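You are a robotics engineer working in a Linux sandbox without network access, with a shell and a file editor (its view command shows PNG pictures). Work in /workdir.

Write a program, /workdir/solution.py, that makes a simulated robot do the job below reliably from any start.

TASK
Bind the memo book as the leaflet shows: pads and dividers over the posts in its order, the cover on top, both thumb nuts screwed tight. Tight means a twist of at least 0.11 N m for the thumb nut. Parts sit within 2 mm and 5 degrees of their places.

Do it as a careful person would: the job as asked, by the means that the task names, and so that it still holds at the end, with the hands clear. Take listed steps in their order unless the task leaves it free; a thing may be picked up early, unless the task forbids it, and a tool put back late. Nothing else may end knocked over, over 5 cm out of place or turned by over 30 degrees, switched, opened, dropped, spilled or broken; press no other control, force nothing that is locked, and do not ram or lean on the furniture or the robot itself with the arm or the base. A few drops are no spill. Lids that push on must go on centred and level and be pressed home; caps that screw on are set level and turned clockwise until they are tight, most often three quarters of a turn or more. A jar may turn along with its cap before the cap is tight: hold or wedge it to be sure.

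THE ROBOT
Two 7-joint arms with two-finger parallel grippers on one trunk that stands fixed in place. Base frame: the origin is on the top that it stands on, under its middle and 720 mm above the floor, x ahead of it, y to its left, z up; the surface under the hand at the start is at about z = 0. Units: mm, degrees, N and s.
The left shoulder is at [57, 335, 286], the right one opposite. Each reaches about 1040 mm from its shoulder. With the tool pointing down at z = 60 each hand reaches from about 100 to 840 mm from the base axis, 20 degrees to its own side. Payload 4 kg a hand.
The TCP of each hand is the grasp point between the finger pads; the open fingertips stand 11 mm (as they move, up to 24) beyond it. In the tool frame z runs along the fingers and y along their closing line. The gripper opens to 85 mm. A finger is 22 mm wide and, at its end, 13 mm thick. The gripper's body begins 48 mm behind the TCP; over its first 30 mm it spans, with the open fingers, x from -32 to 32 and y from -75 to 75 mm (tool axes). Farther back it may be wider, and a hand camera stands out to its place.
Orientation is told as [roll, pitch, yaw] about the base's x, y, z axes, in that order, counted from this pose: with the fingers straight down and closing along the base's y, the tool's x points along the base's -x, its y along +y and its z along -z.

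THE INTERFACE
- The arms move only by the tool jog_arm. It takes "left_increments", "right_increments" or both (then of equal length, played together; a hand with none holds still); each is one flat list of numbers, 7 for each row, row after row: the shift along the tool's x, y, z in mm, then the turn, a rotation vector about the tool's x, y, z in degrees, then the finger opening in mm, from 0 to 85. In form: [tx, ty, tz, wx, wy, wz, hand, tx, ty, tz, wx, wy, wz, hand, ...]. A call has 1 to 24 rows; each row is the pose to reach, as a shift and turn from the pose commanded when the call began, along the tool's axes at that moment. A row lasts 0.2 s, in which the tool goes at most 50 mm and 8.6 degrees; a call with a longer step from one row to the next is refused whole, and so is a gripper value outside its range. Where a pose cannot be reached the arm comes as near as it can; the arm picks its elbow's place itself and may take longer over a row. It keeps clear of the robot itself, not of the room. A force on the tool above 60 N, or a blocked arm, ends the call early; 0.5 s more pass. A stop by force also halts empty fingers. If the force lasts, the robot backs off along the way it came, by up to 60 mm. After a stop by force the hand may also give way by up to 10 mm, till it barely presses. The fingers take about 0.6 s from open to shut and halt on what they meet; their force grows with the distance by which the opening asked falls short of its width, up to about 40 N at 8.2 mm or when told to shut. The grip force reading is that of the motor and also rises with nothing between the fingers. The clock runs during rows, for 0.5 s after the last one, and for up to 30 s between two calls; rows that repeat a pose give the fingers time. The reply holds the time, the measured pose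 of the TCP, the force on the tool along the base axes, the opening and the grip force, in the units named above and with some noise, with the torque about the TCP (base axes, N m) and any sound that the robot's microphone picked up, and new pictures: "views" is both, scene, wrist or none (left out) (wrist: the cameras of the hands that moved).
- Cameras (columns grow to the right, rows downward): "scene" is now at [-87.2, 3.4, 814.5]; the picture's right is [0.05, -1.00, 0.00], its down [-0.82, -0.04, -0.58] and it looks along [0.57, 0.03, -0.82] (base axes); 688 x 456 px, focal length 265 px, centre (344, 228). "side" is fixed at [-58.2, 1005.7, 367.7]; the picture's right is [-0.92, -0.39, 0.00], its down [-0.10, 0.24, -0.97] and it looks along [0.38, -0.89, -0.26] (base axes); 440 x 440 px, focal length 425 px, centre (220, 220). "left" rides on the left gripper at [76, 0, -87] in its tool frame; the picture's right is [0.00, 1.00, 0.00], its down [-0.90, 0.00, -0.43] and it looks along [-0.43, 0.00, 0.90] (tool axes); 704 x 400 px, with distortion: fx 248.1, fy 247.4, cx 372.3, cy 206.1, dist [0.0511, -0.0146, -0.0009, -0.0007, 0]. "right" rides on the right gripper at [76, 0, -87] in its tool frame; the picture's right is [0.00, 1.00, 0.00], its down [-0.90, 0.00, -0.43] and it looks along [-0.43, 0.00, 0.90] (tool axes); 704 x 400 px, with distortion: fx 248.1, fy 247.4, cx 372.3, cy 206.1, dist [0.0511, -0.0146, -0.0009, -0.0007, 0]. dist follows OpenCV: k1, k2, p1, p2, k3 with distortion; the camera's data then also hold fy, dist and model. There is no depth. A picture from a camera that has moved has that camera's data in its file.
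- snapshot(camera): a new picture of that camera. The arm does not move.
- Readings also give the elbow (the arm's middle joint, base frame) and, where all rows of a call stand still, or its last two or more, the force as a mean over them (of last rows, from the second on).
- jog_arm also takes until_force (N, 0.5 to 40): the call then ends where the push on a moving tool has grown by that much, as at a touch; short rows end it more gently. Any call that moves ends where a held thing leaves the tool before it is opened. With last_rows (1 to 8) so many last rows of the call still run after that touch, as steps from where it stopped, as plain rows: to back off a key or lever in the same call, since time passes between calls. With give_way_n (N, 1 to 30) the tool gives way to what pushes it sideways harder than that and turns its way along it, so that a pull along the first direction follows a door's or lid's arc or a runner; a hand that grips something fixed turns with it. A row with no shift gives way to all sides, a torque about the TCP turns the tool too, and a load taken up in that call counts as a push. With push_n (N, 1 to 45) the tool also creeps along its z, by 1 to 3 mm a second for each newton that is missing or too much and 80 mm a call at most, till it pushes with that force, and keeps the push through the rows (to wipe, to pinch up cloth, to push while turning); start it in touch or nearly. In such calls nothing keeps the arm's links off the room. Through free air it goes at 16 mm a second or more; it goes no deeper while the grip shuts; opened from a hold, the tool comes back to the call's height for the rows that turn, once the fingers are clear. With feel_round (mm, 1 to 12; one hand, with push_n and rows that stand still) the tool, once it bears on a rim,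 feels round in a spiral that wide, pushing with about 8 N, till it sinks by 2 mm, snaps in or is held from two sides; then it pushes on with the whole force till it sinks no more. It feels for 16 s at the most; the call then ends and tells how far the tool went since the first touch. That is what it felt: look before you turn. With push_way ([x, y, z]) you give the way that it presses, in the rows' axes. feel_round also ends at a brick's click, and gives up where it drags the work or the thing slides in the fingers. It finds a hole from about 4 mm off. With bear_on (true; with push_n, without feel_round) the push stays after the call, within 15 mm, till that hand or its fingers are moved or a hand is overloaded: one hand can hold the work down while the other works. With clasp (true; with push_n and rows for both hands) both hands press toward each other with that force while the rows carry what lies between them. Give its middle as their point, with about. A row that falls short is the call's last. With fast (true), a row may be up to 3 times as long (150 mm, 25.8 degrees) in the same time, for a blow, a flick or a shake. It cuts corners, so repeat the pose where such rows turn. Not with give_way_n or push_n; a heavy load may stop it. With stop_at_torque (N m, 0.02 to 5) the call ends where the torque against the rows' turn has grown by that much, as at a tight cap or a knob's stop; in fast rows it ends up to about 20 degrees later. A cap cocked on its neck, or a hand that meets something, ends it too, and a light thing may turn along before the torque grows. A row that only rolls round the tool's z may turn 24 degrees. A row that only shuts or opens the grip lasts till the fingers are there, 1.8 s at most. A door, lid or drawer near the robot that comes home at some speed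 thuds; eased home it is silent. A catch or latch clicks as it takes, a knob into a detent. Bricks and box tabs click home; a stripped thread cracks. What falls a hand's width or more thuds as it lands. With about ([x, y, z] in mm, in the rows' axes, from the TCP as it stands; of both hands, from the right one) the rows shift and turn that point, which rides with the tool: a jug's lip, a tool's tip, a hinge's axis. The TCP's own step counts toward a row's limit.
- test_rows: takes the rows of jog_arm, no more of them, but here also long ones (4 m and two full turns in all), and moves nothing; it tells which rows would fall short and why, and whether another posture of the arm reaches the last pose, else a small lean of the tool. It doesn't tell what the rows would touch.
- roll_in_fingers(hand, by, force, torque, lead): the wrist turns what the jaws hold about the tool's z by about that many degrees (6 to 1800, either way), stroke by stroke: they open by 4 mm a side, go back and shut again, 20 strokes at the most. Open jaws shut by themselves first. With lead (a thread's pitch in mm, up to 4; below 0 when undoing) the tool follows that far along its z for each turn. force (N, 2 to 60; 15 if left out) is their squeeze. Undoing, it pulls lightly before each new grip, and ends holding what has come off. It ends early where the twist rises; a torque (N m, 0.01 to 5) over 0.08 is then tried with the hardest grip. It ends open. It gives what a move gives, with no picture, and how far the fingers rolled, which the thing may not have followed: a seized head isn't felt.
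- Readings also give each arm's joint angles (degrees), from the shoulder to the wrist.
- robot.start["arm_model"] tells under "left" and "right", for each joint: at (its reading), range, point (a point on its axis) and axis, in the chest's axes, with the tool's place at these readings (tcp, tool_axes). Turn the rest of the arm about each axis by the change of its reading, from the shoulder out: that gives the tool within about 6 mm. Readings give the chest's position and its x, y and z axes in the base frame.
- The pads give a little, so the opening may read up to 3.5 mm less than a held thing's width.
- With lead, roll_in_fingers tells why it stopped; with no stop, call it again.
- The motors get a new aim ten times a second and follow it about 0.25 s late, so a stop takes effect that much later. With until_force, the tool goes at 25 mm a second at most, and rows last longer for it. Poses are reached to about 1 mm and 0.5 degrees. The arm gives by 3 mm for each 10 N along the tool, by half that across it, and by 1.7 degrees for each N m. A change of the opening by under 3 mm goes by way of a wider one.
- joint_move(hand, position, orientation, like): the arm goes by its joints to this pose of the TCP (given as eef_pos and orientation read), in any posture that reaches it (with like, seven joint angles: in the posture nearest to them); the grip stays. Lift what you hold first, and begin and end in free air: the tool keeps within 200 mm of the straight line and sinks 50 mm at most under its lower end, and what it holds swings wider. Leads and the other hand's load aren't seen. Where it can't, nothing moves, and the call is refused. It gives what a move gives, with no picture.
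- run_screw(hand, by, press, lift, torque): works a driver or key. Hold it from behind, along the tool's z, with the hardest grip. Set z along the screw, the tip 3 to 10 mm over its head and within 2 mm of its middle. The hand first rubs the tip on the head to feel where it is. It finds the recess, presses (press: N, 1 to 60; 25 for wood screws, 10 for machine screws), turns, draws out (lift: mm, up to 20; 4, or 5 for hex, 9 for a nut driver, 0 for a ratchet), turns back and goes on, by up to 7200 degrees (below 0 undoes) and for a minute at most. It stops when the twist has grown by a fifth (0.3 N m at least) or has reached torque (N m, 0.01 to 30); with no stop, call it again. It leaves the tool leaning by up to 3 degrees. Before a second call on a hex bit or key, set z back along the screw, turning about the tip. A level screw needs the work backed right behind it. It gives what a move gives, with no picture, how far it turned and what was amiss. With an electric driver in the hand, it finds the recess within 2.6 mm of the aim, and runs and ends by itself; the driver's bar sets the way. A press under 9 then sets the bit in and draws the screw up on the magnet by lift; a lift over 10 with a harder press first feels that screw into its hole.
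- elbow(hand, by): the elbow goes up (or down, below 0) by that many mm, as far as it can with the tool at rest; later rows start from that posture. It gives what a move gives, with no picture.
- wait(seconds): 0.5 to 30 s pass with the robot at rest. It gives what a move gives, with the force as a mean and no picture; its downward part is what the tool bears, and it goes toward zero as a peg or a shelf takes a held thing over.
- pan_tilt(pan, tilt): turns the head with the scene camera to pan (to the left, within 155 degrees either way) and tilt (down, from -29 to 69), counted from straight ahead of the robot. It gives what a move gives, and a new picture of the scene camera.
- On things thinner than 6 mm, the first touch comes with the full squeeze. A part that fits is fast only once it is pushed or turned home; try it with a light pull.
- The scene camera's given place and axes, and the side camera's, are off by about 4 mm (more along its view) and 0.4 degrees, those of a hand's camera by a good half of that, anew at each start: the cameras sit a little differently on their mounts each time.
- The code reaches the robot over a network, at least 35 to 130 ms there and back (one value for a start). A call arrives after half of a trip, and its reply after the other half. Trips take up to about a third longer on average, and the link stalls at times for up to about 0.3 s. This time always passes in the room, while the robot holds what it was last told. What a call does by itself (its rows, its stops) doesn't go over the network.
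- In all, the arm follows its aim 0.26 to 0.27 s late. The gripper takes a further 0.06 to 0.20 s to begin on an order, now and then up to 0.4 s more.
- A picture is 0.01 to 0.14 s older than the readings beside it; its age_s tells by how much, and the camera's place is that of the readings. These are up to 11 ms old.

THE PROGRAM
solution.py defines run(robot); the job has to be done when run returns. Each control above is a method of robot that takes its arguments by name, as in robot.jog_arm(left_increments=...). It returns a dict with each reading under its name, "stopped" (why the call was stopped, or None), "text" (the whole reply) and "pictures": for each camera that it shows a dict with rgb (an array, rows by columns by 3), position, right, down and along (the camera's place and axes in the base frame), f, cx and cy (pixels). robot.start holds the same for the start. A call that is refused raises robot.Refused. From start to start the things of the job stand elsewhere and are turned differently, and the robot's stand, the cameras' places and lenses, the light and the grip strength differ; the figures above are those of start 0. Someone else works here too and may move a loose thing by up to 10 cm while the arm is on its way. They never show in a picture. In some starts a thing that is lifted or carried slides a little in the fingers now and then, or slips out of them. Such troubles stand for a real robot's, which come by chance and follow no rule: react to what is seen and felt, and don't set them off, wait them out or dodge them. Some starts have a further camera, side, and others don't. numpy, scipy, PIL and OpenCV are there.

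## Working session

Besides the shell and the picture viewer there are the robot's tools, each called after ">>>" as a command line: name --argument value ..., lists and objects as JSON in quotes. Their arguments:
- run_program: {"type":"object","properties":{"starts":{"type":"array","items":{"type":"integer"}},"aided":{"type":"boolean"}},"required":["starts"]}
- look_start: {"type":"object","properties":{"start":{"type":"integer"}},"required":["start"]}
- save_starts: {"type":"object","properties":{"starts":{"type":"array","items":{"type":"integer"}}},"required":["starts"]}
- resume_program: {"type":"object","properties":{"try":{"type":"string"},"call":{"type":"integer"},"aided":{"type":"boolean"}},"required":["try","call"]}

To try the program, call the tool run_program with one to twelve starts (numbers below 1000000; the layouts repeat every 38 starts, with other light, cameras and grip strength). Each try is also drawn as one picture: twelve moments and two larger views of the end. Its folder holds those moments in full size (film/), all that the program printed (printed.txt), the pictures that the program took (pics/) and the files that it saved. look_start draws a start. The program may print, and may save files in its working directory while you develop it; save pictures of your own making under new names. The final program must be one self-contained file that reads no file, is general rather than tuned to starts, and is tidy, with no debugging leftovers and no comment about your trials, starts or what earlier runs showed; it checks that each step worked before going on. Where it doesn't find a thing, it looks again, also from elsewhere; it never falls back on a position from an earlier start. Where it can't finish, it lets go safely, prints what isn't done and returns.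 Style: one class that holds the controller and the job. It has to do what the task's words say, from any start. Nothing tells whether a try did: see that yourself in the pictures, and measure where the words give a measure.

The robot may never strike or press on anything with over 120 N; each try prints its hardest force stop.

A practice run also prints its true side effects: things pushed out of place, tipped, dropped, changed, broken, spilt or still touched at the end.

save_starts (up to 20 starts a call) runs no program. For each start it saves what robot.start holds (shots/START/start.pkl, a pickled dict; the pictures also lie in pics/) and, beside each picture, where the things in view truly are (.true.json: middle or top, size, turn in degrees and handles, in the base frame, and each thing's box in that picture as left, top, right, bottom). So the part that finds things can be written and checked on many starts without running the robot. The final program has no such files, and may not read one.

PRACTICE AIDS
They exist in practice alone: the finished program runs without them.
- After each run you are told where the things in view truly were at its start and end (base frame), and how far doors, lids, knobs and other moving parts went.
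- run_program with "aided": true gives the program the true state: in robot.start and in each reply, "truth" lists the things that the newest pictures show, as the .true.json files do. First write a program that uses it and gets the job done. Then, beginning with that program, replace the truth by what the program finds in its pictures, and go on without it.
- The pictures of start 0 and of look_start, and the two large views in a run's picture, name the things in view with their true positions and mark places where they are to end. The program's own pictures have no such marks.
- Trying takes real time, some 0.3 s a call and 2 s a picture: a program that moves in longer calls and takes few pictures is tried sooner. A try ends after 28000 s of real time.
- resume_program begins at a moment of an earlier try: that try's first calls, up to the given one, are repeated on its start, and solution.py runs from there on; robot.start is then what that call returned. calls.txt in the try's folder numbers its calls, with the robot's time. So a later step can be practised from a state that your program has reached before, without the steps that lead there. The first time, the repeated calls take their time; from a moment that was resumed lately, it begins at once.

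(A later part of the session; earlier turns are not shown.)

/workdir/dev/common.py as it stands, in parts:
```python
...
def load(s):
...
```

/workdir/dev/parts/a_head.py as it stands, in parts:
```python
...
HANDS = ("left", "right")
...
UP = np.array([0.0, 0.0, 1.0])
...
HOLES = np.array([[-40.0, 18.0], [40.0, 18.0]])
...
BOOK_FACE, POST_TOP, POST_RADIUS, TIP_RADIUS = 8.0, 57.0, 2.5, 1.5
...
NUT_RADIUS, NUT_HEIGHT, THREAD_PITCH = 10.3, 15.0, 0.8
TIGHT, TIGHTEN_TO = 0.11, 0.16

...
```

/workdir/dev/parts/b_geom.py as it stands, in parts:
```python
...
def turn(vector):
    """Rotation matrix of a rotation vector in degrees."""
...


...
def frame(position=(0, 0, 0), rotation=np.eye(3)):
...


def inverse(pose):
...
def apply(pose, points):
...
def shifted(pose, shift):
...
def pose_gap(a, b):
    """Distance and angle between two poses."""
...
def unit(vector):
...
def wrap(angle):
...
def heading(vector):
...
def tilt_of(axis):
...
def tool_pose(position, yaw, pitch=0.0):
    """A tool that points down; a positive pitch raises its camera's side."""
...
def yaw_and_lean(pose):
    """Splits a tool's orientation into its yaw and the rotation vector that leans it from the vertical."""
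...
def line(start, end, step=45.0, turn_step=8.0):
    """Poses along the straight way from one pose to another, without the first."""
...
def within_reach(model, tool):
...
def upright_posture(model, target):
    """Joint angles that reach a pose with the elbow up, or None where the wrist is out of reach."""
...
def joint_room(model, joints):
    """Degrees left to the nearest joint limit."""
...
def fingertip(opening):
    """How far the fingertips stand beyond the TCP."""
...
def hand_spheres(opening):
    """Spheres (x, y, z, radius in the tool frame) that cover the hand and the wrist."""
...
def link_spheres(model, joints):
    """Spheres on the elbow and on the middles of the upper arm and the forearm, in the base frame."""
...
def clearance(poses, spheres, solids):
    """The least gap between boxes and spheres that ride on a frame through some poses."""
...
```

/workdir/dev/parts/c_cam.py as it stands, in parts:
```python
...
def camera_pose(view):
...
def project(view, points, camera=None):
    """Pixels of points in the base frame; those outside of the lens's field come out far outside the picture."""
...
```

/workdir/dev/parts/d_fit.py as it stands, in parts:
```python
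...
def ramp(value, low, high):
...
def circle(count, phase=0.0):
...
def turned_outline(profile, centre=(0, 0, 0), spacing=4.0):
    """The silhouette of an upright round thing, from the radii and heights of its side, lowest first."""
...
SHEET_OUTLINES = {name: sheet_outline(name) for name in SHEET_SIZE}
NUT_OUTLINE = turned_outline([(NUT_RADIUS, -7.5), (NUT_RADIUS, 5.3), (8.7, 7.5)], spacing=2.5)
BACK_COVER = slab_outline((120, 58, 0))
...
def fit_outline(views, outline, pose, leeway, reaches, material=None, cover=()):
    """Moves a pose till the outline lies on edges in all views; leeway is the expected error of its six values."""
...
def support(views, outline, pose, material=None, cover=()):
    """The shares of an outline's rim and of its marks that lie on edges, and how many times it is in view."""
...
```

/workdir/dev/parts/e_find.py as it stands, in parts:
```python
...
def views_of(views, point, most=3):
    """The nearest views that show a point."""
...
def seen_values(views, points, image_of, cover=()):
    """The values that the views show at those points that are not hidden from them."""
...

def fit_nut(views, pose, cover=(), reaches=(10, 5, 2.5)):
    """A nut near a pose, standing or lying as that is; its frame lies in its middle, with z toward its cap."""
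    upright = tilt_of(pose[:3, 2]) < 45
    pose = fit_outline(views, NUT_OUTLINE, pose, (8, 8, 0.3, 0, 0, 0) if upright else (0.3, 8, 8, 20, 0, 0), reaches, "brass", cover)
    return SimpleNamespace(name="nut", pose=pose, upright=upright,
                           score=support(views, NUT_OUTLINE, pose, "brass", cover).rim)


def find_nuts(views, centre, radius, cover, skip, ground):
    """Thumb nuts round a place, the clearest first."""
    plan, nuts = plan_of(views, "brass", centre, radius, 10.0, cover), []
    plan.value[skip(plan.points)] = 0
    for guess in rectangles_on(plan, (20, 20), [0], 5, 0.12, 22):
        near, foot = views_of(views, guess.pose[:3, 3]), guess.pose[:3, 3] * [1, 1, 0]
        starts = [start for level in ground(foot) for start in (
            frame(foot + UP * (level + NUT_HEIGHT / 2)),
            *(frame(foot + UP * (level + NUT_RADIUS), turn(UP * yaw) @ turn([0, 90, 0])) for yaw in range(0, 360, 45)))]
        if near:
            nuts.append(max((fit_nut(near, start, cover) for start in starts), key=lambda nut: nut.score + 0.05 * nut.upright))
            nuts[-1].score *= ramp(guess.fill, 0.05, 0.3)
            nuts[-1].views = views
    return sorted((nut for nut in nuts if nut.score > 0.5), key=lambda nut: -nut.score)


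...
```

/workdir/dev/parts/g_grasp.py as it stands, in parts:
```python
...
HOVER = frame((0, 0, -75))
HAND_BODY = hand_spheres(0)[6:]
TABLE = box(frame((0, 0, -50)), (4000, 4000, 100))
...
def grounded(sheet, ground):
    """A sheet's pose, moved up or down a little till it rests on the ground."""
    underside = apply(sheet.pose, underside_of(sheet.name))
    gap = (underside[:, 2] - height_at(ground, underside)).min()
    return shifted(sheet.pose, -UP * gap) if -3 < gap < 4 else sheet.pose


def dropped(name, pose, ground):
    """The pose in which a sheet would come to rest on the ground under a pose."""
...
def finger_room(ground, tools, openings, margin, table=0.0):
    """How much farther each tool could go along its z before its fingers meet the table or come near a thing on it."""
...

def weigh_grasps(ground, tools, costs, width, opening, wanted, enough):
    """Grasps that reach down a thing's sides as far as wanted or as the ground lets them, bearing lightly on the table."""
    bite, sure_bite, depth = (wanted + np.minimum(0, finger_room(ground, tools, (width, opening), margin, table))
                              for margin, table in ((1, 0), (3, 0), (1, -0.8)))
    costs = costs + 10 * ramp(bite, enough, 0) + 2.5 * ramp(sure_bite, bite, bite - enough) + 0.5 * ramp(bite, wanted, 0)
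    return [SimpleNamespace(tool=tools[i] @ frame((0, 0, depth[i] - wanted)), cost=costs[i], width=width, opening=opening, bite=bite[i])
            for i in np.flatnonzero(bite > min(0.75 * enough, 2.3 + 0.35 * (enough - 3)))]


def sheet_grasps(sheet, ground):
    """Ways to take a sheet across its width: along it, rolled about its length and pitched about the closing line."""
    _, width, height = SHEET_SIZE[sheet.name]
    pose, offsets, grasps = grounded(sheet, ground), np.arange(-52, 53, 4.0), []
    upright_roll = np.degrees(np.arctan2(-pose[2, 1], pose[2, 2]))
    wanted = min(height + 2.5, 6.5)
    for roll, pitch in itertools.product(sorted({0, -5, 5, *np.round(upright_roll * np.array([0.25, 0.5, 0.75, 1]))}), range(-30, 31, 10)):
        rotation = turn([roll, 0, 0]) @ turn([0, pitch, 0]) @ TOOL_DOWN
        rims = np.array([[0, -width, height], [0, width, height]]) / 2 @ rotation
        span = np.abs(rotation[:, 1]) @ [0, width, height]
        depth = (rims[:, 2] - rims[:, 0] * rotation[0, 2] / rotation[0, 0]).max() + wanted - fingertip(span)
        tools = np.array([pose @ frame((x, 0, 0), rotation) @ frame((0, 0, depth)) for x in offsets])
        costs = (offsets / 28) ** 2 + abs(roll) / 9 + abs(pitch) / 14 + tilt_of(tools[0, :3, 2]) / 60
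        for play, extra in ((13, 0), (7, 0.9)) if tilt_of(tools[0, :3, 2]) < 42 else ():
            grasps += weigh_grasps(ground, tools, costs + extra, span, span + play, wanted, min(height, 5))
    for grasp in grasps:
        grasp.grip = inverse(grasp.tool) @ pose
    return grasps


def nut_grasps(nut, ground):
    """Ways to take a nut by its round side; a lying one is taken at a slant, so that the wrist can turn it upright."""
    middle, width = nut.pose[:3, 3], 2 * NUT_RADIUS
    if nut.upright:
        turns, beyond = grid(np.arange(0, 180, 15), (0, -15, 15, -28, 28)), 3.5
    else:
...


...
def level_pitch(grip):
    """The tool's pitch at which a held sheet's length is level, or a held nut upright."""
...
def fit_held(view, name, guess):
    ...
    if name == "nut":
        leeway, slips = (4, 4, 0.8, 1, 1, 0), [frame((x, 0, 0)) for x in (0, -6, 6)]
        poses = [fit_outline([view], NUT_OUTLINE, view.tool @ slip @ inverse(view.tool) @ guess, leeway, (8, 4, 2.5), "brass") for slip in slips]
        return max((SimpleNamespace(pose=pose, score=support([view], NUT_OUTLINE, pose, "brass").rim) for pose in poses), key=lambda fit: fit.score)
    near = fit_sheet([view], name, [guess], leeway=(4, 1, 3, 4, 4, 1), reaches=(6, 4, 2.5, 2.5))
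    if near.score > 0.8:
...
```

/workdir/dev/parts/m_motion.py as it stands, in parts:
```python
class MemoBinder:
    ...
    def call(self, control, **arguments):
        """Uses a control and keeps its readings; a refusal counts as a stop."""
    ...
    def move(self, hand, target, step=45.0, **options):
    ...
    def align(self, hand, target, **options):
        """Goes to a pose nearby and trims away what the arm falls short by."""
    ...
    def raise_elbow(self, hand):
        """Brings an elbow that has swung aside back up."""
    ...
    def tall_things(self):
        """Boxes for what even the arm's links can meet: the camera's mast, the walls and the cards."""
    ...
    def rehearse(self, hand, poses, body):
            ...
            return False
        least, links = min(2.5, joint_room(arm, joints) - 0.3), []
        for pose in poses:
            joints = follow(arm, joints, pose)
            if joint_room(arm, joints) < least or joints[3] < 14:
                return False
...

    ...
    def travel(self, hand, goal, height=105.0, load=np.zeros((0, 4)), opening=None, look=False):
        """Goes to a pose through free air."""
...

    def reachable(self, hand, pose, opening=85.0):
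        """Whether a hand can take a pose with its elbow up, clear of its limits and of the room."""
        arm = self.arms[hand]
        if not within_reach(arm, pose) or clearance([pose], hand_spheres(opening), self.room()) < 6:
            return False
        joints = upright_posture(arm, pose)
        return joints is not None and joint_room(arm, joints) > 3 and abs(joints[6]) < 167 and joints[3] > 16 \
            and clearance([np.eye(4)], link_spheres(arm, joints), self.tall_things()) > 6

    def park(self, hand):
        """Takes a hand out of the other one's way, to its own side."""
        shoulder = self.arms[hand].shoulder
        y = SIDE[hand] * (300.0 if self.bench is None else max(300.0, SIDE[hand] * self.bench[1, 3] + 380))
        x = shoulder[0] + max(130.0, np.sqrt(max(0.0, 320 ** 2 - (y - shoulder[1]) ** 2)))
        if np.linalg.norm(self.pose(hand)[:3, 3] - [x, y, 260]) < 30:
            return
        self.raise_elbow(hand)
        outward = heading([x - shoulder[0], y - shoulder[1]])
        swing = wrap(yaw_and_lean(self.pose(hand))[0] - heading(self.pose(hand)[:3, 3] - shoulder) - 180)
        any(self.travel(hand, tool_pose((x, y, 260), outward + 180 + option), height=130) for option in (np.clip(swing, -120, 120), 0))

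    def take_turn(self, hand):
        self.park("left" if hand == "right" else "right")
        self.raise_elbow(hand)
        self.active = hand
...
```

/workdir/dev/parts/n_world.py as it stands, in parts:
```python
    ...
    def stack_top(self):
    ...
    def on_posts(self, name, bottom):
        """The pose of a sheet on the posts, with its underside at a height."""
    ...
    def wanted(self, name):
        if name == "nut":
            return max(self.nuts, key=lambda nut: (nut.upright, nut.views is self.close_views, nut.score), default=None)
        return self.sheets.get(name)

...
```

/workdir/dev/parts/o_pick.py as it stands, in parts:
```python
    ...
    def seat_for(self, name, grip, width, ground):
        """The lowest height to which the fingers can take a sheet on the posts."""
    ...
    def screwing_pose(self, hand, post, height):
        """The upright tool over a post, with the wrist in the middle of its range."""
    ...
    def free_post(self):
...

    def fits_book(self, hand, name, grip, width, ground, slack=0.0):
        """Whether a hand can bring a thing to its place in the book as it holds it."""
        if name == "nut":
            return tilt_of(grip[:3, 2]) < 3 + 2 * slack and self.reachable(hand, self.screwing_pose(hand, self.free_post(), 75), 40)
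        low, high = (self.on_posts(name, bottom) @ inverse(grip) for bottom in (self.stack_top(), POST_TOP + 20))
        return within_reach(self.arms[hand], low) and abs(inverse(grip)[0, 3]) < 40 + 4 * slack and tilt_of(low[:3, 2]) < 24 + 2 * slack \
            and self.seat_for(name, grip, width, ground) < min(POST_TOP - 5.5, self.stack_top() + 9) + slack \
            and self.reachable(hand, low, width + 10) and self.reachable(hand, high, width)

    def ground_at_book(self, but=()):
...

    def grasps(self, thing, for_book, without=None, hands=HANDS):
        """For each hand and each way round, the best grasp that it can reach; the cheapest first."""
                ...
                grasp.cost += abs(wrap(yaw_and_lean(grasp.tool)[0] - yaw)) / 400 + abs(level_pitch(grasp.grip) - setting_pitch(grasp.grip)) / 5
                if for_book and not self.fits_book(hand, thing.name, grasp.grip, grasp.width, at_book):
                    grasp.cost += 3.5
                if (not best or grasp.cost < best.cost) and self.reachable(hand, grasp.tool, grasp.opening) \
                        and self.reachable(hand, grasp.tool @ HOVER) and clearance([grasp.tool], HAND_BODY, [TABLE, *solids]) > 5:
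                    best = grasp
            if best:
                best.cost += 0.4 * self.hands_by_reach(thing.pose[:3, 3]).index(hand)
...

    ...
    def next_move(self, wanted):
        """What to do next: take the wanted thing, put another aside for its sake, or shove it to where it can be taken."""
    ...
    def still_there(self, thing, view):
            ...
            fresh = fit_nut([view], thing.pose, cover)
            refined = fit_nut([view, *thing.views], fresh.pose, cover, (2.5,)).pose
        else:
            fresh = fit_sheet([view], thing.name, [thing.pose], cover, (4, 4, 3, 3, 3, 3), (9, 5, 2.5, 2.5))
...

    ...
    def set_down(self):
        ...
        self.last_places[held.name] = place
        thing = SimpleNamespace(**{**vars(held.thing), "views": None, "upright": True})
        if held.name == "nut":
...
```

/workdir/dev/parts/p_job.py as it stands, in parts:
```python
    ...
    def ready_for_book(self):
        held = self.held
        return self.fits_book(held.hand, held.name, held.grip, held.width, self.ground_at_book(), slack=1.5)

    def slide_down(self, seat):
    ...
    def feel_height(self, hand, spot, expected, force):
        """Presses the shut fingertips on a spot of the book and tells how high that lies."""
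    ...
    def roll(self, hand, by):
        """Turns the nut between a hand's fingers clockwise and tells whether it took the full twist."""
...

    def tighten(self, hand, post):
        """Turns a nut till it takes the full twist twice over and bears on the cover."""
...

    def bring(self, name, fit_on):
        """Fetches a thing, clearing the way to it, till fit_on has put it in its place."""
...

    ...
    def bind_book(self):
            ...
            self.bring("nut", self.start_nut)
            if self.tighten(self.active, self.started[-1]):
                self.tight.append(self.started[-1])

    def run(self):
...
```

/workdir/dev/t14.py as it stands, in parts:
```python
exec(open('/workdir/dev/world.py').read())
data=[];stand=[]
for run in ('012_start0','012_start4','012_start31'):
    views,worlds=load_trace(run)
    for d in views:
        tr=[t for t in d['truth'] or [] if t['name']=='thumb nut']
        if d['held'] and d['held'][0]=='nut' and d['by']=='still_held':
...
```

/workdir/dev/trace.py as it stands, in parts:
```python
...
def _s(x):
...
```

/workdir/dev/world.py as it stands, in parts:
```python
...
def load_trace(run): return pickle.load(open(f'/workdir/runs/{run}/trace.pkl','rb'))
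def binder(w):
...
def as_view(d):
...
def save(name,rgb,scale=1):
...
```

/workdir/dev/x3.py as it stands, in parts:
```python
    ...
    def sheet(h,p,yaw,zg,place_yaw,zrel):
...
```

```bash
cd /workdir; cat > dev/t15.py <<'E'
exec(open('/workdir/dev/world.py').read())
views,worlds=load_trace('012_start31')
ims=[]
for d in views:
    tr=[t for t in d['truth'] or [] if t['name']=='thumb nut' and t['tilt']>45]
    if tr and d['camera'] in HANDS and not d['held']:
        t=tr[0]; cam=(d['tool']@d['mount'])[:3,3]; dist=np.linalg.norm(cam-t['centre'])
        if dist<330:
            v=as_view(d); c=project(v,np.array(t['centre'])).round().astype(int)
            if 25<c[0]<679 and 25<c[1]<375:
                im=cv2.resize(v.rgb[c[1]-25:c[1]+25,c[0]-25:c[0]+25],None,fx=4,fy=4,interpolation=cv2.INTER_CUBIC)
                cv2.putText(im,f"{d['t']:.0f} d{dist:.0f} a{heading(cam-t['centre']):.0f}",(2,14),0,.5,(255,255,255),1); ims.append(im)
print(t,len(ims))
ims=ims[:8]+ims[-10:]
save('nutlie',np.vstack([np.hstack(ims[i:i+6]) for i in range(0,len(ims)//6*6,6)]))
E
python dev/t15.py
```

```text
{'name': 'thumb nut', 'centre': [298.0, -226.0, 10.0], 'size': [21.0, 21.0, 15.0], 'yaw': 180.0, 'tilt': 90, 'foot_top_z': [-5.0, 25.0]} 17
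```

View /workdir/v/nutlie.png

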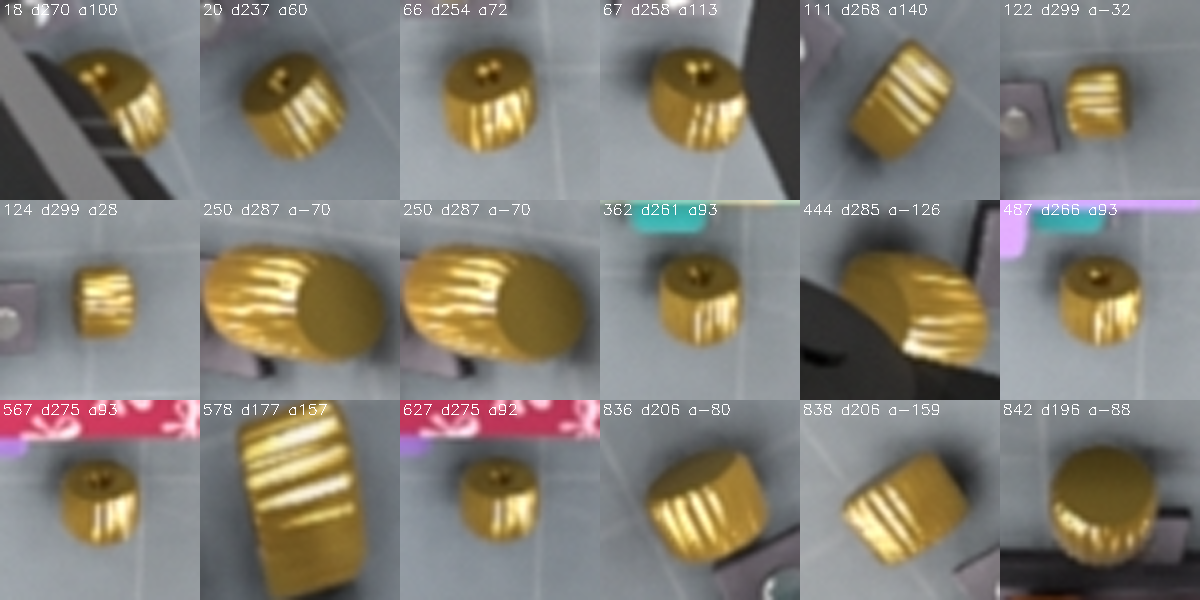

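```bash
cd /workdir; cat > dev/t16.py <<'E'
exec(open('/workdir/dev/world.py').read())
NUT_OUTLINE=turned_outline([(8.7,-7.5),(10.3,-5.3),(10.3,5.3),(8.7,7.5)],spacing=2.5)
R={1:[],-1:[]}
for run in ('012_start31','012_start0','012_start4','012_start13'):
  views,worlds=load_trace(run)
  for d in views:
    if d['camera'] not in HANDS or d['held']: continue
    v=None
    for t in [t for t in d['truth'] or [] if t['name']=='thumb nut']:
        cam=(d['tool']@d['mount'])[:3,3]; dist=np.linalg.norm(cam-t['centre'])
        if dist>420: continue
        v=v or as_view(d)
        P=frame(t['centre'],turn([90,0,0]) if t['tilt']>45 else np.eye(3))
        if not views_of([v],P[:3,3]): continue
        P=fit_outline([v],NUT_OUTLINE,P,(2,2,2,0,0,0),(4,2.5),'brass')
        if support([v],NUT_OUTLINE,P,'brass').rim<.6: continue
        for end in (1,-1):
            facing=unit(cam-P[:3,3])@P[:3,2]*end
            if facing>.3:
                pts=apply(P,np.vstack([circle(8)*r for r in (1.5,3)])+UP*7.5*end)
                s=seen_values([v],pts,lambda v:np.hypot(*v.slopes)[...,:2].mean(-1)/(v.image[...,:2].mean(-1)+20))
                if len(s)==16: R[end].append((dist,facing,s.mean()))
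for end in R:
    a=np.array(R[end]); print(end,len(a))
    for lo,hi in ((0,230),(230,300),(300,420)):
        s=a[(a[:,0]>=lo)&(a[:,0]<hi),2]
        if len(s): print('  ',lo,hi,len(s),np.percentile(s,[0,10,50,90,97,100]).round(3))
print(np.array(R[-1]).round(2).tolist())
E
python dev/t16.py
```

```text
1 196
   0 230 58 [0.001 0.005 0.007 0.018 0.025 0.036]
   230 300 79 [0.001 0.003 0.005 0.024 0.026 0.038]
   300 420 59 [0.    0.004 0.007 0.037 0.047 0.055]
-1 12
   0 230 1 [0.088 0.088 0.088 0.088 0.088 0.088]
   230 300 8 [0.088 0.093 0.145 0.178 0.194 0.201]
   300 420 3 [0.104 0.111 0.139 0.156 0.159 0.16 ]
[[270.19, 0.72, 0.15], [236.83, 0.55, 0.17], [253.61, 0.66, 0.16], [257.58, 0.64, 0.2], [388.16, 0.51, 0.16], [332.94, 0.46, 0.14], [398.94, 0.34, 0.1], [261.2, 0.64, 0.11], [266.27, 0.62, 0.14], [275.43, 0.61, 0.1], [199.75, 0.34, 0.09], [275.47, 0.6, 0.09]]
```

```bash
cd /workdir; python - <<'E'
import re
def sub(f,a,b,n=1):
    p=f'/workdir/dev/parts/{f}.py'; s=open(p).read(); assert s.count(a)==n,(f,a,s.count(a)); open(p,'w').write(s.replace(a,b))
sub('a_head','TIGHT, TIGHTEN_TO = 0.11, 0.16','TIGHTEN_TO = 0.16')
sub('d_fit','turned_outline([(NUT_RADIUS, -7.5), (NUT_RADIUS, 5.3), (8.7, 7.5)], spacing=2.5)','turned_outline([(8.7, -7.5), (NUT_RADIUS, -5.3), (NUT_RADIUS, 5.3), (8.7, 7.5)], spacing=2.5)')
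# nut ends
sub('e_find','''def fit_nut(views, pose, cover=(), reaches=(10, 5, 2.5)):
    """A nut near a pose, standing or lying as that is; its frame lies in its middle, with z toward its cap."""
    upright = tilt_of(pose[:3, 2]) < 45
    pose = fit_outline(views, NUT_OUTLINE, pose, (8, 8, 0.3, 0, 0, 0) if upright else (0.3, 8, 8, 20, 0, 0), reaches, "brass", cover)
    return SimpleNamespace(name="nut", pose=pose, upright=upright,
                           score=support(views, NUT_OUTLINE, pose, "brass", cover).rim)
''','''def cap_evidence(views, pose, cover):
    """Above zero where a nut's z points to its plain cap, below zero where it points to its bore."""
    def roughness(view):
        return np.hypot(*view.slopes)[..., :2].mean(-1) / (view.image[..., :2].mean(-1) + 20)

    evidence = 0.0
    for view, end in itertools.product(views, (1, -1)):
        if end * unit(camera_pose(view)[:3, 3] - pose[:3, 3]) @ pose[:3, 2] > 0.3:
            middle = np.vstack([circle(8) * radius for radius in (1.5, 3)]) + UP * end * NUT_HEIGHT / 2
            values = seen_values([view], apply(pose, middle), roughness, cover)
            evidence += end * np.clip((0.068 - values.mean()) / 0.03, -1, 1) if len(values) == len(middle) else 0
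    return evidence


def fit_nut(views, pose, cover=(), reaches=(10, 5, 2.5)):
    """A nut near a pose, standing or lying as that is; its frame lies in its middle, with z toward its cap."""
    standing = tilt_of(pose[:3, 2]) < 45
    pose = fit_outline(views, NUT_OUTLINE, pose, (8, 8, 0.3, 0, 0, 0) if standing else (0.3, 8, 8, 20, 0, 0), reaches, "brass", cover)
    return SimpleNamespace(name="nut", pose=pose, standing=standing, score=support(views, NUT_OUTLINE, pose, "brass", cover).rim)


def right_way_round(views, pose, cover):
    return pose @ frame(rotation=turn([180, 0, 0])) if cap_evidence(views, pose, cover) < -0.3 else pose
''')
sub('e_find','for yaw in range(0, 360, 45)))]','for yaw in range(0, 180, 30)))]')
sub('e_find','''            nuts.append(max((fit_nut(near, start, cover) for start in starts), key=lambda nut: nut.score + 0.05 * nut.upright))
            nuts[-1].score *= ramp(guess.fill, 0.05, 0.3)
            nuts[-1].views = views
''','''            nut = max((fit_nut(near, start, cover) for start in starts), key=lambda fit: fit.score + 0.05 * fit.standing)
            nut.pose, nut.score, nut.views = right_way_round(near, nut.pose, cover), nut.score * ramp(guess.fill, 0.05, 0.3), views
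            nuts.append(nut)
''')
sub('g_grasp','if nut.upright:','if nut.standing:')
sub('n_world','(nut.upright, nut.views is self.close_views, nut.score)','(nut.pose[2, 2] > 0.7, nut.views is self.close_views, nut.score)')
sub('o_pick','"views": None, "upright": True}','"views": None, "standing": True}')
sub('o_pick','''            refined = fit_nut([view, *thing.views], fresh.pose, cover, (2.5,)).pose
''','''            refined = right_way_round([view, *thing.views], fit_nut([view, *thing.views], fresh.pose, cover, (2.5,)).pose, cover)
''')
sub('g_grasp','''leeway, slips = (4, 4, 0.8, 1, 1, 0), [frame((x, 0, 0)) for x in (0, -6, 6)]''','''leeway, slips = (1.2, 1.2, 1.5, 1, 1, 0), [frame((0, 0, z)) for z in (0, 6)]''')
sub('g_grasp','''        return max((SimpleNamespace(pose=pose, score=support([view], NUT_OUTLINE, pose, "brass").rim) for pose in poses), key=lambda fit: fit.score)
''','''        fits = [SimpleNamespace(pose=pose, score=support([view], NUT_OUTLINE, pose, "brass").rim) for pose in poses]
        return fits[int(fits[1].score > fits[0].score + 0.1)]
''')
# thin sheets
sub('g_grasp','''    """A sheet's pose, moved up or down a little till it rests on the ground."""
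''','''    """A sheet's pose, moved a little till it rests on the ground; quite level where the ground is so."""
    flat = dropped(sheet.name, sheet.pose, ground)
    if tilt_of(flat[:3, 2]) < 0.2 and max(pose_gap(flat, sheet.pose)) < 3:
        return flat
''')
sub('g_grasp','''def weigh_grasps(ground, tools, costs, width, opening, wanted, enough):
    """Grasps that reach down a thing's sides as far as wanted or as the ground lets them, bearing lightly on the table."""
    bite, sure_bite, depth = (wanted + np.minimum(0, finger_room(ground, tools, (width, opening), margin, table))
                              for margin, table in ((1, 0), (3, 0), (1, -0.8)))
    costs = costs + 10 * ramp(bite, enough, 0) + 2.5 * ramp(sure_bite, bite, bite - enough) + 0.5 * ramp(bite, wanted, 0)
    return [SimpleNamespace(tool=tools[i] @ frame((0, 0, depth[i] - wanted)), cost=costs[i], width=width, opening=opening, bite=bite[i])
            for i in np.flatnonzero(bite > min(0.75 * enough, 2.3 + 0.35 * (enough - 3)))]
''','''def weigh_grasps(ground, tools, costs, width, opening, full_bite, enough):
    """The tools as grasps, each drawn back as far as the ground needs it; their fingertips may bear lightly on the table."""
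    room, sure_room, depth = (np.minimum(0, finger_room(ground, tools, (width, opening), margin, table))
                              for margin, table in ((1, 0), (3, 0), (1, -0.8)))
    bite = full_bite + room
    costs = costs + 10 * ramp(bite, enough, 0) + 2.5 * ramp(room - sure_room, 0, enough) + 0.5 * ramp(room, 0, -5)
    return [SimpleNamespace(tool=tools[i] @ frame((0, 0, depth[i])), cost=costs[i], width=width, opening=opening, bite=bite[i])
            for i in np.flatnonzero(bite > max(1.3, 0.45 * enough))]
''')
sub('g_grasp','''    """Ways to take a sheet across its width: along it, rolled about its length and pitched about the closing line."""
''','''    """Ways to take a sheet across its width: along it, rolled about its length and pitched about the closing line.

    Square fingertips do not grip with their very ends, but pitched ones grip with their lowest corners.
    """
''')
sub('g_grasp','''        for play, extra in ((13, 0), (7, 0.9)) if tilt_of(tools[0, :3, 2]) < 42 else ():
            grasps += weigh_grasps(ground, tools, costs + extra, span, span + play, wanted, min(height, 5))
''','''        bite = wanted + (11 * np.tan(np.radians(abs(pitch))) if pitch else -1.8)
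        for play, extra in ((13, 0), (7, 0.9)) if tilt_of(tools[0, :3, 2]) < 42 else ():
            grasps += weigh_grasps(ground, tools, costs + extra, span, span + play, bite, min(height, 4.5))
''')
sub('g_grasp','wanted = min(height + 2.5, 6.5)','wanted = min(height + 2.7, 6.5)')
# strain
sub('m_motion','''    def reachable(self, hand, pose, opening=85.0):
        """Whether a hand can take a pose with its elbow up, clear of its limits and of the room."""
        arm = self.arms[hand]
        if not within_reach(arm, pose) or clearance([pose], hand_spheres(opening), self.room()) < 6:
            return False
        joints = upright_posture(arm, pose)
        return joints is not None and joint_room(arm, joints) > 3 and abs(joints[6]) < 167 and joints[3] > 16 \\
            and clearance([np.eye(4)], link_spheres(arm, joints), self.tall_things()) > 6
''','''    def strain(self, hand, pose, opening=85.0):
        """How near an arm comes to its limits and to the room at a pose, with its elbow up; infinite where it is too near."""
        arm = self.arms[hand]
        gap = clearance([pose], hand_spheres(opening), self.room()) if within_reach(arm, pose) else 0.0
        joints = upright_posture(arm, pose) if gap > 6 else None
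        if joints is None:
            return np.inf
        gap = min(gap, clearance([np.eye(4)], link_spheres(arm, joints), self.tall_things()))
        shares = np.array([ramp(gap, 14, 6), ramp(joint_room(arm, joints), 10, 3), ramp(abs(joints[6]), 155, 167), ramp(joints[3], 55, 24)])
        return 3 * shares.max() if shares.max() < 1 else np.inf

    def reachable(self, hand, pose, opening=85.0):
        return self.strain(hand, pose, opening) < np.inf
''')
sub('m_motion','''        least, links = min(2.5, joint_room(arm, joints) - 0.3), []
''','''        least, straightest, links = min(2.5, joint_room(arm, joints) - 0.3), min(14, joints[3] - 2), []
''')
sub('m_motion','or joints[3] < 14:','or joints[3] < straightest:')
sub('m_motion','''        """Takes a hand out of the other one's way, to its own side."""
''','''        """Takes a hand out of the other one's way, to its own side, and tells whether it is there."""
''')
sub('m_motion','''        if np.linalg.norm(self.pose(hand)[:3, 3] - [x, y, 260]) < 30:
            return
        self.raise_elbow(hand)
        outward = heading([x - shoulder[0], y - shoulder[1]])
        swing = wrap(yaw_and_lean(self.pose(hand))[0] - heading(self.pose(hand)[:3, 3] - shoulder) - 180)
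        any(self.travel(hand, tool_pose((x, y, 260), outward + 180 + option), height=130) for option in (np.clip(swing, -120, 120), 0))

    def take_turn(self, hand):
        self.park("left" if hand == "right" else "right")
''','''        place = np.array([x, y, 260.0])
        if np.linalg.norm(self.pose(hand)[:3, 3] - place) < 30:
            return True
        self.raise_elbow(hand)
        yaw = wrap(heading(place - shoulder) + 180)
        swing = wrap(yaw_and_lean(self.pose(hand))[0] - heading(self.pose(hand)[:3, 3] - shoulder) - 180)
        if any(self.travel(hand, tool_pose(place, yaw + option), height=130) for option in (np.clip(swing, -120, 120), 0)):
            return True
        self.move(hand, shifted(self.pose(hand), UP * max(0.0, 180 - self.pose(hand)[2, 3])), 20)
        self.call("joint_move", hand=hand, position=place.tolist(), orientation=[0.0, 0.0, float(yaw)],
                  like=upright_posture(self.arms[hand], tool_pose(place, yaw)).tolist())
        return np.linalg.norm(self.pose(hand)[:3, 3] - place) < 30

    def take_turn(self, hand):
        """Lets a hand work, once the other one is out of its way."""
        other = next(other for other in HANDS if other != hand)
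        if not self.park(other):
            raise RuntimeError(f"the {other} arm could not be moved out of the way")
''')
sub('o_pick','''    def fits_book(self, hand, name, grip, width, ground, slack=0.0):
        """Whether a hand can bring a thing to its place in the book as it holds it."""
        if name == "nut":
            return tilt_of(grip[:3, 2]) < 3 + 2 * slack and self.reachable(hand, self.screwing_pose(hand, self.free_post(), 75), 40)
        low, high = (self.on_posts(name, bottom) @ inverse(grip) for bottom in (self.stack_top(), POST_TOP + 20))
        return within_reach(self.arms[hand], low) and abs(inverse(grip)[0, 3]) < 40 + 4 * slack and tilt_of(low[:3, 2]) < 24 + 2 * slack \\
            and self.seat_for(name, grip, width, ground) < min(POST_TOP - 5.5, self.stack_top() + 9) + slack \\
            and self.reachable(hand, low, width + 10) and self.reachable(hand, high, width)
''','''    def strain_at_book(self, hand, name, grip, width, ground, slack=0.0):
        """The strain with which a hand brings a thing to its place in the book as it holds it; infinite where it cannot."""
        if name == "nut":
            upright = abs(level_pitch(grip)) < 3 + 2 * slack
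            return self.strain(hand, self.screwing_pose(hand, self.free_post(), 75), 40) if upright else np.inf
        low, high = (self.on_posts(name, bottom) @ inverse(grip) for bottom in (self.stack_top(), POST_TOP + 20))
        if not within_reach(self.arms[hand], low) or abs(inverse(grip)[0, 3]) > 40 + 4 * slack or tilt_of(low[:3, 2]) > 24 + 2 * slack \\
                or self.seat_for(name, grip, width, ground) > min(POST_TOP - 5.5, self.stack_top() + 9) + slack:
            return np.inf
        return max(self.strain(hand, low, width + 10), self.strain(hand, high, width))
''')
sub('o_pick','''                if for_book and not self.fits_book(hand, thing.name, grasp.grip, grasp.width, at_book):
                    grasp.cost += 3.5
                if (not best or grasp.cost < best.cost) and self.reachable(hand, grasp.tool, grasp.opening) \\
                        and self.reachable(hand, grasp.tool @ HOVER) and clearance([grasp.tool], HAND_BODY, [TABLE, *solids]) > 5:
                    best = grasp
''','''                limit = best.cost if best else np.inf
                grasp.cost += self.strain_of_grasp(grasp, solids) if grasp.cost < limit else 0
                if for_book and grasp.cost < limit:
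                    grasp.cost += min(3.5, self.strain_at_book(hand, thing.name, grasp.grip, grasp.width, at_book))
                best = grasp if grasp.cost < limit else best
''')
sub('o_pick','''    def grasps(self, thing, for_book''','''    def strain_of_grasp(self, grasp, solids):
        strain = self.strain(grasp.hand, grasp.tool, grasp.opening)
        if strain == np.inf or not within_reach(self.arms[grasp.hand], shifted(grasp.tool, UP * 110)) \\
                or clearance([grasp.tool], HAND_BODY, [TABLE, *solids]) < 5:
            return np.inf
        return max(strain, self.strain(grasp.hand, grasp.tool @ HOVER))

    def grasps(self, thing, for_book''')
sub('p_job','''        return self.fits_book(held.hand, held.name, held.grip, held.width, self.ground_at_book(), slack=1.5)
''','''        return self.strain_at_book(held.hand, held.name, held.grip, held.width, self.ground_at_book(), slack=1.5) < np.inf
''')
s=open('/workdir/dev/parts/p_job.py').read()
a=s.index('    def tighten('); b=s.index('    def bring(')
s=s[:a]+'''    def tighten(self, post):
        """Turns the nut on a post till it takes the full twist, and tells whether it did."""
        height = self.stack_top() + 5.5 + fingertip(2 * NUT_RADIUS)
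        for hand in sorted(HANDS, key=lambda hand: hand != self.active):
            tool = self.screwing_pose(hand, post, height)
            if self.reachable(hand, tool, 40):
                self.take_turn(hand)
                if self.travel(hand, shifted(tool, UP * 28), opening=34):
                    took = any(self.align(hand, tool_pose(tool[:3, 3], yaw_and_lean(self.pose(hand))[0])) and self.roll(hand, 720)
                               for _ in range(6))
                    self.move(hand, shifted(self.pose(hand), UP * 30), 10, opening=34)
                    return took
        return False

    def holds_tight(self, post):
        """Checks that a nut still takes the full twist, and that it bears on the cover."""
        top = self.stack_top() + NUT_HEIGHT
        return self.tighten(post) and self.feel_height(self.active, HOLES[post], top, 3) < top + 1.0

'''+s[b:]
s=s.replace('''            if self.tighten(self.active, self.started[-1]):
                self.tight.append(self.started[-1])
''','''            self.tighten(self.started[-1])
        self.tight = [post for post in self.started if self.holds_tight(post)]
''')
open('/workdir/dev/parts/p_job.py','w').write(s)
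E
grep -n "fits_book\|upright" dev/parts/*.py | grep -v upright_; grep -ohE "(sound|heard|thud|click|microphone)[^,;]{0,60}" runs/*/calls.txt runs/*/log.txt | sort | uniq -c | head; head -c 600 runs/012_start0/calls.txt
cat > dev/t17.py <<'E'
exec(open('/workdir/dev/world.py').read())
for run in sys.argv[1:]:
    views,worlds=load_trace(run); print(run); last=None
    for w in worlds:
        for n in w['nuts']: n.standing=getattr(n,'standing',getattr(n,'upright',True))
        key=(w['wanted'],len(w['bound']),len(w['started']),round(w['t']/25))
        if key==last: continue
        last=key; b=binder(w); t0=time.time(); m=b.next_move(b.wanted(w['wanted']))
        print(f"{w['t']:.0f} {time.time()-t0:.1f}s",_s(m)[5:])
E
python dev/t17.py 012_start13 012_start31
```

```text
dev/parts/d_fit.py:96:    """The silhouette of an upright round thing, from the radii and heights of its side, lowest first."""
dev/parts/g_grasp.py:148:    """Ways to take a nut by its round side; a lying one is taken at a slant, so that the wrist can turn it upright."""
dev/parts/g_grasp.py:190:    """The tool's pitch at which a held sheet's length is level, or a held nut upright."""
dev/parts/m_motion.py:124:        if upright is None or joint_room(self.arms[hand], upright) < 3:
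dev/parts/m_motion.py:126:        elbows = [arm_state(self.arms[hand], joints)[1][3] for joints in (self.joints(hand), upright)]
dev/parts/m_motion.py:127:        if np.linalg.norm(elbows[1] - elbows[0]) > 70 and abs(upright[6] - self.joints(hand)[6]) < 150:
dev/parts/o_pick.py:11:        """The upright tool over a post, with the wrist in the middle of its range."""
dev/parts/o_pick.py:21:            upright = abs(level_pitch(grip)) < 3 + 2 * slack
dev/parts/o_pick.py:22:            return self.strain(hand, self.screwing_pose(hand, self.free_post(), 75), 40) if upright else np.inf
1 1.2 s test_rows
2 4.0 s jog_arm
3 4.1 s test_rows
4 8.7 s jog_arm
5 12.6 s jog_arm
6 12.7 s test_rows
7 14.1 s jog_arm
8 16.0 s elbow
9 16.1 s test_rows
10 20.7 s jog_arm
11 22.3 s jog_arm
12 22.5 s test_rows
13 23.9 s jog_arm
14 25.9 s elbow
15 26.0 s test_rows
16 29.3 s jog_arm
17 29.5 s test_rows
18 32.5 s jog_arm
19 35.8 s elbow
20 35.9 s test_rows
21 39.5 s jog_arm
22 39.6 s test_rows
23 44.7 s jog_arm
24 44.9 s test_rows
25 48.1 s jog_arm
26 48.3 s test_rows
27 51.5 s jog_arm
28 51.7 s test_rows
29 53.4 s jog_arm
30 53.5 s test_rows
31 56.9 s jog_arm
32 57.0 s test_rows
33 58.7 s jog_a012_start13
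93 2.5s pink(342.2,-65.0,18.2 y104 t13.6) s0.84 book=True ['r2.3', 'r2.4', 'l3.2', 'l3.9'] grasp[r<342.1,-70.7,35.1 y104 t24> c2.3 u-9 p10 r-5 o69 b7.6]]
148 4.1s pink(344.1,-261.1,4.0 y163 t0.0) s0.88 book=True ['r3.5', 'r3.9', 'l4.2', 'l4.7'] grasp[r<347.9,-262.3,21.2 y163 t0> c3.5 u-4 p0 r0 o69 b4.7]]
189 4.3s pink(344.5,-282.1,4.0 y162 t0.0) s0.95 book=True ['r3.6', 'r4.0', 'l5.0', 'l5.1'] grasp[r<352.1,-284.5,21.2 y162 t0> c3.6 u-8 p0 r0 o69 b4.7]]
220 4.2s pink(343.5,-281.6,4.0 y162 t0.0) s0.94 book=True ['r3.6', 'r4.0', 'l5.0', 'l5.1'] grasp[r<351.1,-284.1,21.2 y162 t0> c3.6 u-8 p0 r0 o69 b4.7]]
263 6.0s orange(237.0,-110.5,19.0 y-95 t0.8) s0.93 book=True ['r2.0', 'r2.5', 'l3.2', 'l3.5'] grasp[r<237.4,-118.6,32.5 y-95 t5> c2.0 u8 p-0 r-5 o69 b2.9]]
296 3.5s orange(364.6,-281.6,1.0 y-125 t0.0) s0.97 book=True ['l3.6', 'l4.0', 'r4.3', 'r4.8'] grasp[l<375.8,-265.7,21.5 y55 t20> c3.6 u-19 p20 r-0 o69 b2.1]]
317 3.1s orange(364.5,-281.5,1.5 y-125 t0.4) s0.94 book=True ['l3.6', 'l4.0', 'r4.3', 'r4.8'] grasp[l<375.7,-265.6,21.5 y55 t20> c3.6 u-19 p20 r-0 o69 b2.1]]
338 3.0s orange(364.8,-281.5,1.3 y-125 t0.2) s0.95 book=True ['l3.6', 'l4.0', 'r4.3', 'r4.8'] grasp[l<376.0,-265.6,21.5 y55 t20> c3.6 u-19 p20 r-0 o69 b2.1]]
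363 2.6s orange(366.6,-281.9,1.2 y-124 t0.3) s0.96 book=True ['l3.6', 'l4.0', 'r4.1', 'r4.6'] grasp[l<377.6,-265.8,21.5 y56 t20> c3.6 u-19 p20 r-0 o69 b2.1]]
402 2.2s orange(366.4,-280.5,1.3 y-125 t0.6) s0.94 book=True ['l3.6', 'l4.0', 'r4.3', 'r4.7'] grasp[l<377.5,-264.5,21.5 y55 t20> c3.6 u-19 p20 r-0 o69 b2.1]]
422 1.6s orange(367.4,-280.6,1.4 y-125 t0.5) s0.96 book=True ['l3.6', 'l4.0', 'r4.6', 'r5.1'] grasp[l<378.5,-264.6,21.5 y55 t20> c3.6 u-19 p20 r-0 o69 b2.1]]
444 1.7s orange(370.8,-282.6,1.3 y-125 t0.2) s0.96 book=True ['l3.7', 'l4.3', 'r5.6', 'r6.1'] grasp[l<388.8,-256.9,21.5 y55 t20> c3.7 u-31 p20 r-0 o69 b2.1]]
464 1.6s orange(371.5,-282.8,1.7 y-125 t0.4) s0.95 book=True ['l3.7', 'l4.3', 'r5.6', 'r6.1'] grasp[l<389.4,-257.0,21.5 y55 t20> c3.7 u-31 p20 r-0 o69 b2.1]]
490 2.3s orange(373.8,-283.2,1.4 y-125 t0.4) s0.94 book=True ['l6.1', 'r6.1', 'l6.5', 'r6.6'] grasp[l<385.0,-267.3,21.5 y55 t20> c6.1 u-19 p20 r-0 o69 b2.1]]
513 2.6s orange(374.0,-283.0,1.8 y-125 t0.3) s0.94 book=True ['l6.1', 'r6.1', 'l6.5', 'r6.6'] grasp[l<385.3,-267.1,21.5 y55 t20> c6.1 u-19 p20 r-0 o69 b2.1]]
550 1.2s orange(372.3,-282.0,1.6 y-124 t0.4) s0.95 book=True ['l6.1', 'l6.5', 'r6.5', 'r7.0'] grasp[l<383.1,-265.8,21.5 y56 t20> c6.1 u-19 p20 r-0 o69 b2.1]]
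012_start31
162 1.0s pink(532.8,219.4,16.4 y-175 t15.4) s0.88 book=True ['l1.4', 'l1.8', 'r2.7', 'r3.1'] grasp[l<539.6,214.6,36.8 y6 t16> c1.4 u-8 p10 r-0 o69 b4.8]]
169 0.4s pink(529.6,220.3,21.1 y-175 t18.9) s0.90 book=True ['l0.7', 'l1.0', 'r1.2', 'r1.6'] grasp[l<545.3,216.0,38.2 y5 t19> c0.7 u-16 p-0 r0 o69 b4.6]]
206 0.4s orange(353.5,182.0,16.9 y-92 t0.2) s0.91 book=True ['l0.0', 'l0.4', 'r0.6', 'r0.6'] grasp[l<353.5,182.0,35.0 y88 t0> c0.0 u-0 p-0 r-0 o69 b2.9]]
243 0.4s yellow(312.8,-482.6,22.4 y8 t1.3) s0.95 book=True ['r0.1', 'r0.4'] grasp[r<312.5,-482.8,42.2 y-172 t1> c0.1 u-0 p-0 r-0 o69 b4.7]]
285 1.6s teal(365.8,-445.6,19.1 y-88 t0.2) s0.94 book=True ['r0.0', 'r0.4', 'l5.3', 'l5.5'] grasp[r<365.8,-445.6,35.0 y92 t0> c0.0 u0 p0 r-0 o69 b2.9]]
290 1.6s teal(366.0,-445.8,19.5 y-88 t0.7) s0.96 book=True ['r0.0', 'r0.4', 'l5.4', 'l5.5'] grasp[r<366.0,-445.8,35.0 y92 t0> c0.0 u0 p0 r-0 o69 b2.9]]
321 1.0s green(173.4,173.9,4.5 y135 t1.6) s0.92 book=True ['r0.1', 'r0.4', 'l2.3', 'l8.4'] grasp[r<173.0,174.1,21.7 y135 t2> c0.1 u0 p-0 r-0 o69 b4.7]]
362 3.3s purple(192.1,-453.0,19.2 y-88 t0.0) s0.93 book=True ['l3.2', 'r6.1', 'r6.5', 'l9.7'] grasp[l<191.4,-435.5,34.1 y92 t20> c3.2 u-17 p20 r-0 o69 b8.7]]
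373 3.4s purple(192.2,-453.1,19.4 y-88 t0.3) s0.95 book=True ['l3.2', 'r6.0', 'r6.6', 'l9.9'] grasp[l<191.4,-435.6,34.1 y92 t20> c3.2 u-17 p20 r-0 o69 b8.7]]
406 0.4s purple(191.7,-452.7,1.0 y-88 t0.0) s0.95 book=True [] ]
431 0.4s purple(191.7,-452.7,1.0 y-88 t0.0) s0.95 book=True [] ]
444 5.7s purple(212.6,-449.2,20.0 y-84 t0.8) s0.95 book=True ['l3.2', 'r5.0', 'r5.3', 'l10.7'] grasp[l<210.4,-428.0,34.8 y95 t19> c3.2 u-21 p20 r-0 o69 b8.7]]
487 0.4s blue(512.5,-482.4,16.2 y38 t11.7) s0.90 book=True ['r0.3', 'r0.5'] grasp[r<516.0,-482.2,33.0 y-142 t12> c0.3 u0 p0 r0 o69 b4.7]]
492 0.4s blue(512.8,-482.7,17.0 y38 t10.8) s0.90 book=True ['r0.2', 'r0.6'] grasp[r<516.0,-482.2,34.0 y-142 t11> c0.2 u0 p-0 r0 o69 b4.7]]
527 1.4s cover(307.0,70.6,10.5 y124 t8.3) s0.49 book=True ['r0.2', 'r0.5', 'l0.6'] grasp[r<307.1,68.4,25.7 y124 t8> c0.2 u-0 p0 r0 o71 b3.9]]
567 0.6s nut(199.8,-195.7,7.7 y-0 t0.0) s0.91 book=True ['l0.4', 'l0.5', 'r5.9', 'r6.4'] grasp[l<199.8,-195.7,28.3 y135 t0> c0.4 u-0 p0 r0 o41 b11.0]]
828 0.3s nut(297.9,-226.3,9.8 y-11 t90.0) s0.74 book=True ['r9.3', 'r12.2'] grasp[r<297.9,-239.9,26.0 y90 t40> c9.3 u-16 p50 r-0 o41 b11.0]]
838 0.2s nut(297.7,-225.5,10.0 y93 t90.0) s0.84 book=True ['r8.3', 'r11.6'] grasp[r<298.1,-239.1,26.2 y92 t40> c8.3 u-16 p50 r-0 o41 b11.0]]
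866 0.8s nut(287.4,-257.7,7.5 y0 t0.0) s0.84 book=True ['l0.4', 'l0.4', 'r4.6', 'r4.8'] grasp[l<287.4,-257.7,28.1 y165 t0> c0.4 u0 p0 r0 o41 b11.0]]
```

```bash
cd /workdir; ls shots | tr '\n' ' '; ls shots/13 shots/13/pics; cat dev/exp/base.py; python - <<'E'
import json,glob
d=json.load(open(glob.glob('/workdir/shots/13/pics/*scene*.true.json')[0])); print(str(d)[:1500])
E
```

```text
0 1 10 11 12 13 14 15 16 17 18 19 2 20 21 22 23 24 25 26 27 28 29 3 30 31 32 33 34 35 36 37 4 5 6 7 8 9 shots/13:
pics
start.pkl

shots/13/pics:
000_left.json
000_left.png
000_left.true.json
000_right.json
000_right.png
000_right.true.json
000_scene.json
000_scene.png
000_scene.true.json
000_side.json
000_side.png
000_side.true.json

def true_of(b, name, near):
    c = [t for t in _truth.get('now', []) if t['name'] == _kind(name)]
    return min(c, key=lambda t: np.linalg.norm(np.array(t['centre']) - near)) if c else None
def run(robot):
    t0 = time.time(); b = _B[0] = MemoBinder(robot)
    try: experiment(b)
    except Exception: L(traceback.format_exc()); print(traceback.format_exc()[-600:])
    finally:
        L(f"END real {time.time() - t0:.0f} cpu {time.process_time():.0f} pics {len(_views)}")
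        pickle.dump((_views, _worlds), open('trace.pkl', 'wb'))
def fake_know(b, x, y):
    b.book = frame((x, y, 8), turn(UP * -90)); b.bench = frame((x, y, 0))
{'time_s': 0.0, 'things': [{'name': 'punched note pad', 'centre': [341.0, -65.0, 22.0], 'size': [118.0, 56.0, 8.0], 'yaw': 104.0, 'tilt': 16, 'foot_top_z': [0.0, 44.0], 'box': [230, 183, 275, 231]}, {'name': 'tab divider', 'centre': [237.0, -117.0, 19.0], 'size': [131.0, 56.0, 2.0], 'yaw': -95.0, 'tilt': 0, 'foot_top_z': [18.0, 20.0], 'box': [263, 208, 315, 248]}, {'name': 'punched note pad', 'centre': [159.0, -747.0, 24.0], 'size': [118.0, 56.0, 8.0], 'yaw': 90.0, 'tilt': 0, 'foot_top_z': [20.0, 28.0], 'box': [481, 114, 517, 148]}, {'name': 'tab divider', 'centre': [339.0, -725.0, 19.0], 'size': [131.0, 56.0, 2.0], 'yaw': -102.0, 'tilt': 0, 'foot_top_z': [18.0, 20.0], 'box': [423, 93, 448, 109]}, {'name': 'punched note pad', 'centre': [84.0, -111.0, 4.0], 'size': [118.0, 56.0, 8.0], 'yaw': 82.0, 'tilt': 0, 'foot_top_z': [0.0, 8.0], 'box': [295, 258, 350, 301]}, {'name': 'tab divider', 'centre': [169.0, -690.0, 19.0], 'size': [131.0, 56.0, 2.0], 'yaw': -102.0, 'tilt': 0, 'foot_top_z': [18.0, 20.0]}, {'name': 'punched note pad', 'centre': [349.0, -747.0, 24.0], 'size': [118.0, 56.0, 8.0], 'yaw': -85.0, 'tilt': 0, 'foot_top_z': [20.0, 28.0], 'box': [430, 83, 448, 105]}, {'name': 'front cover', 'centre': [506.0, -114.0, 5.0], 'size': [120.0, 58.0, 3.0], 'yaw': -16.0, 'tilt': 3, 'foot_top_z': [0.0, 9.0], 'box': [226, 138, 255, 177]}, {'name': 'thumb nut', 'centre': [200.0, -360.0, 8.0], 'size': [21.0, 21.0, 15.0], 'yaw': -144.0, 'tilt': 0, 'foot_top_z': [0.0, 15.0], 'box': [373, 
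```

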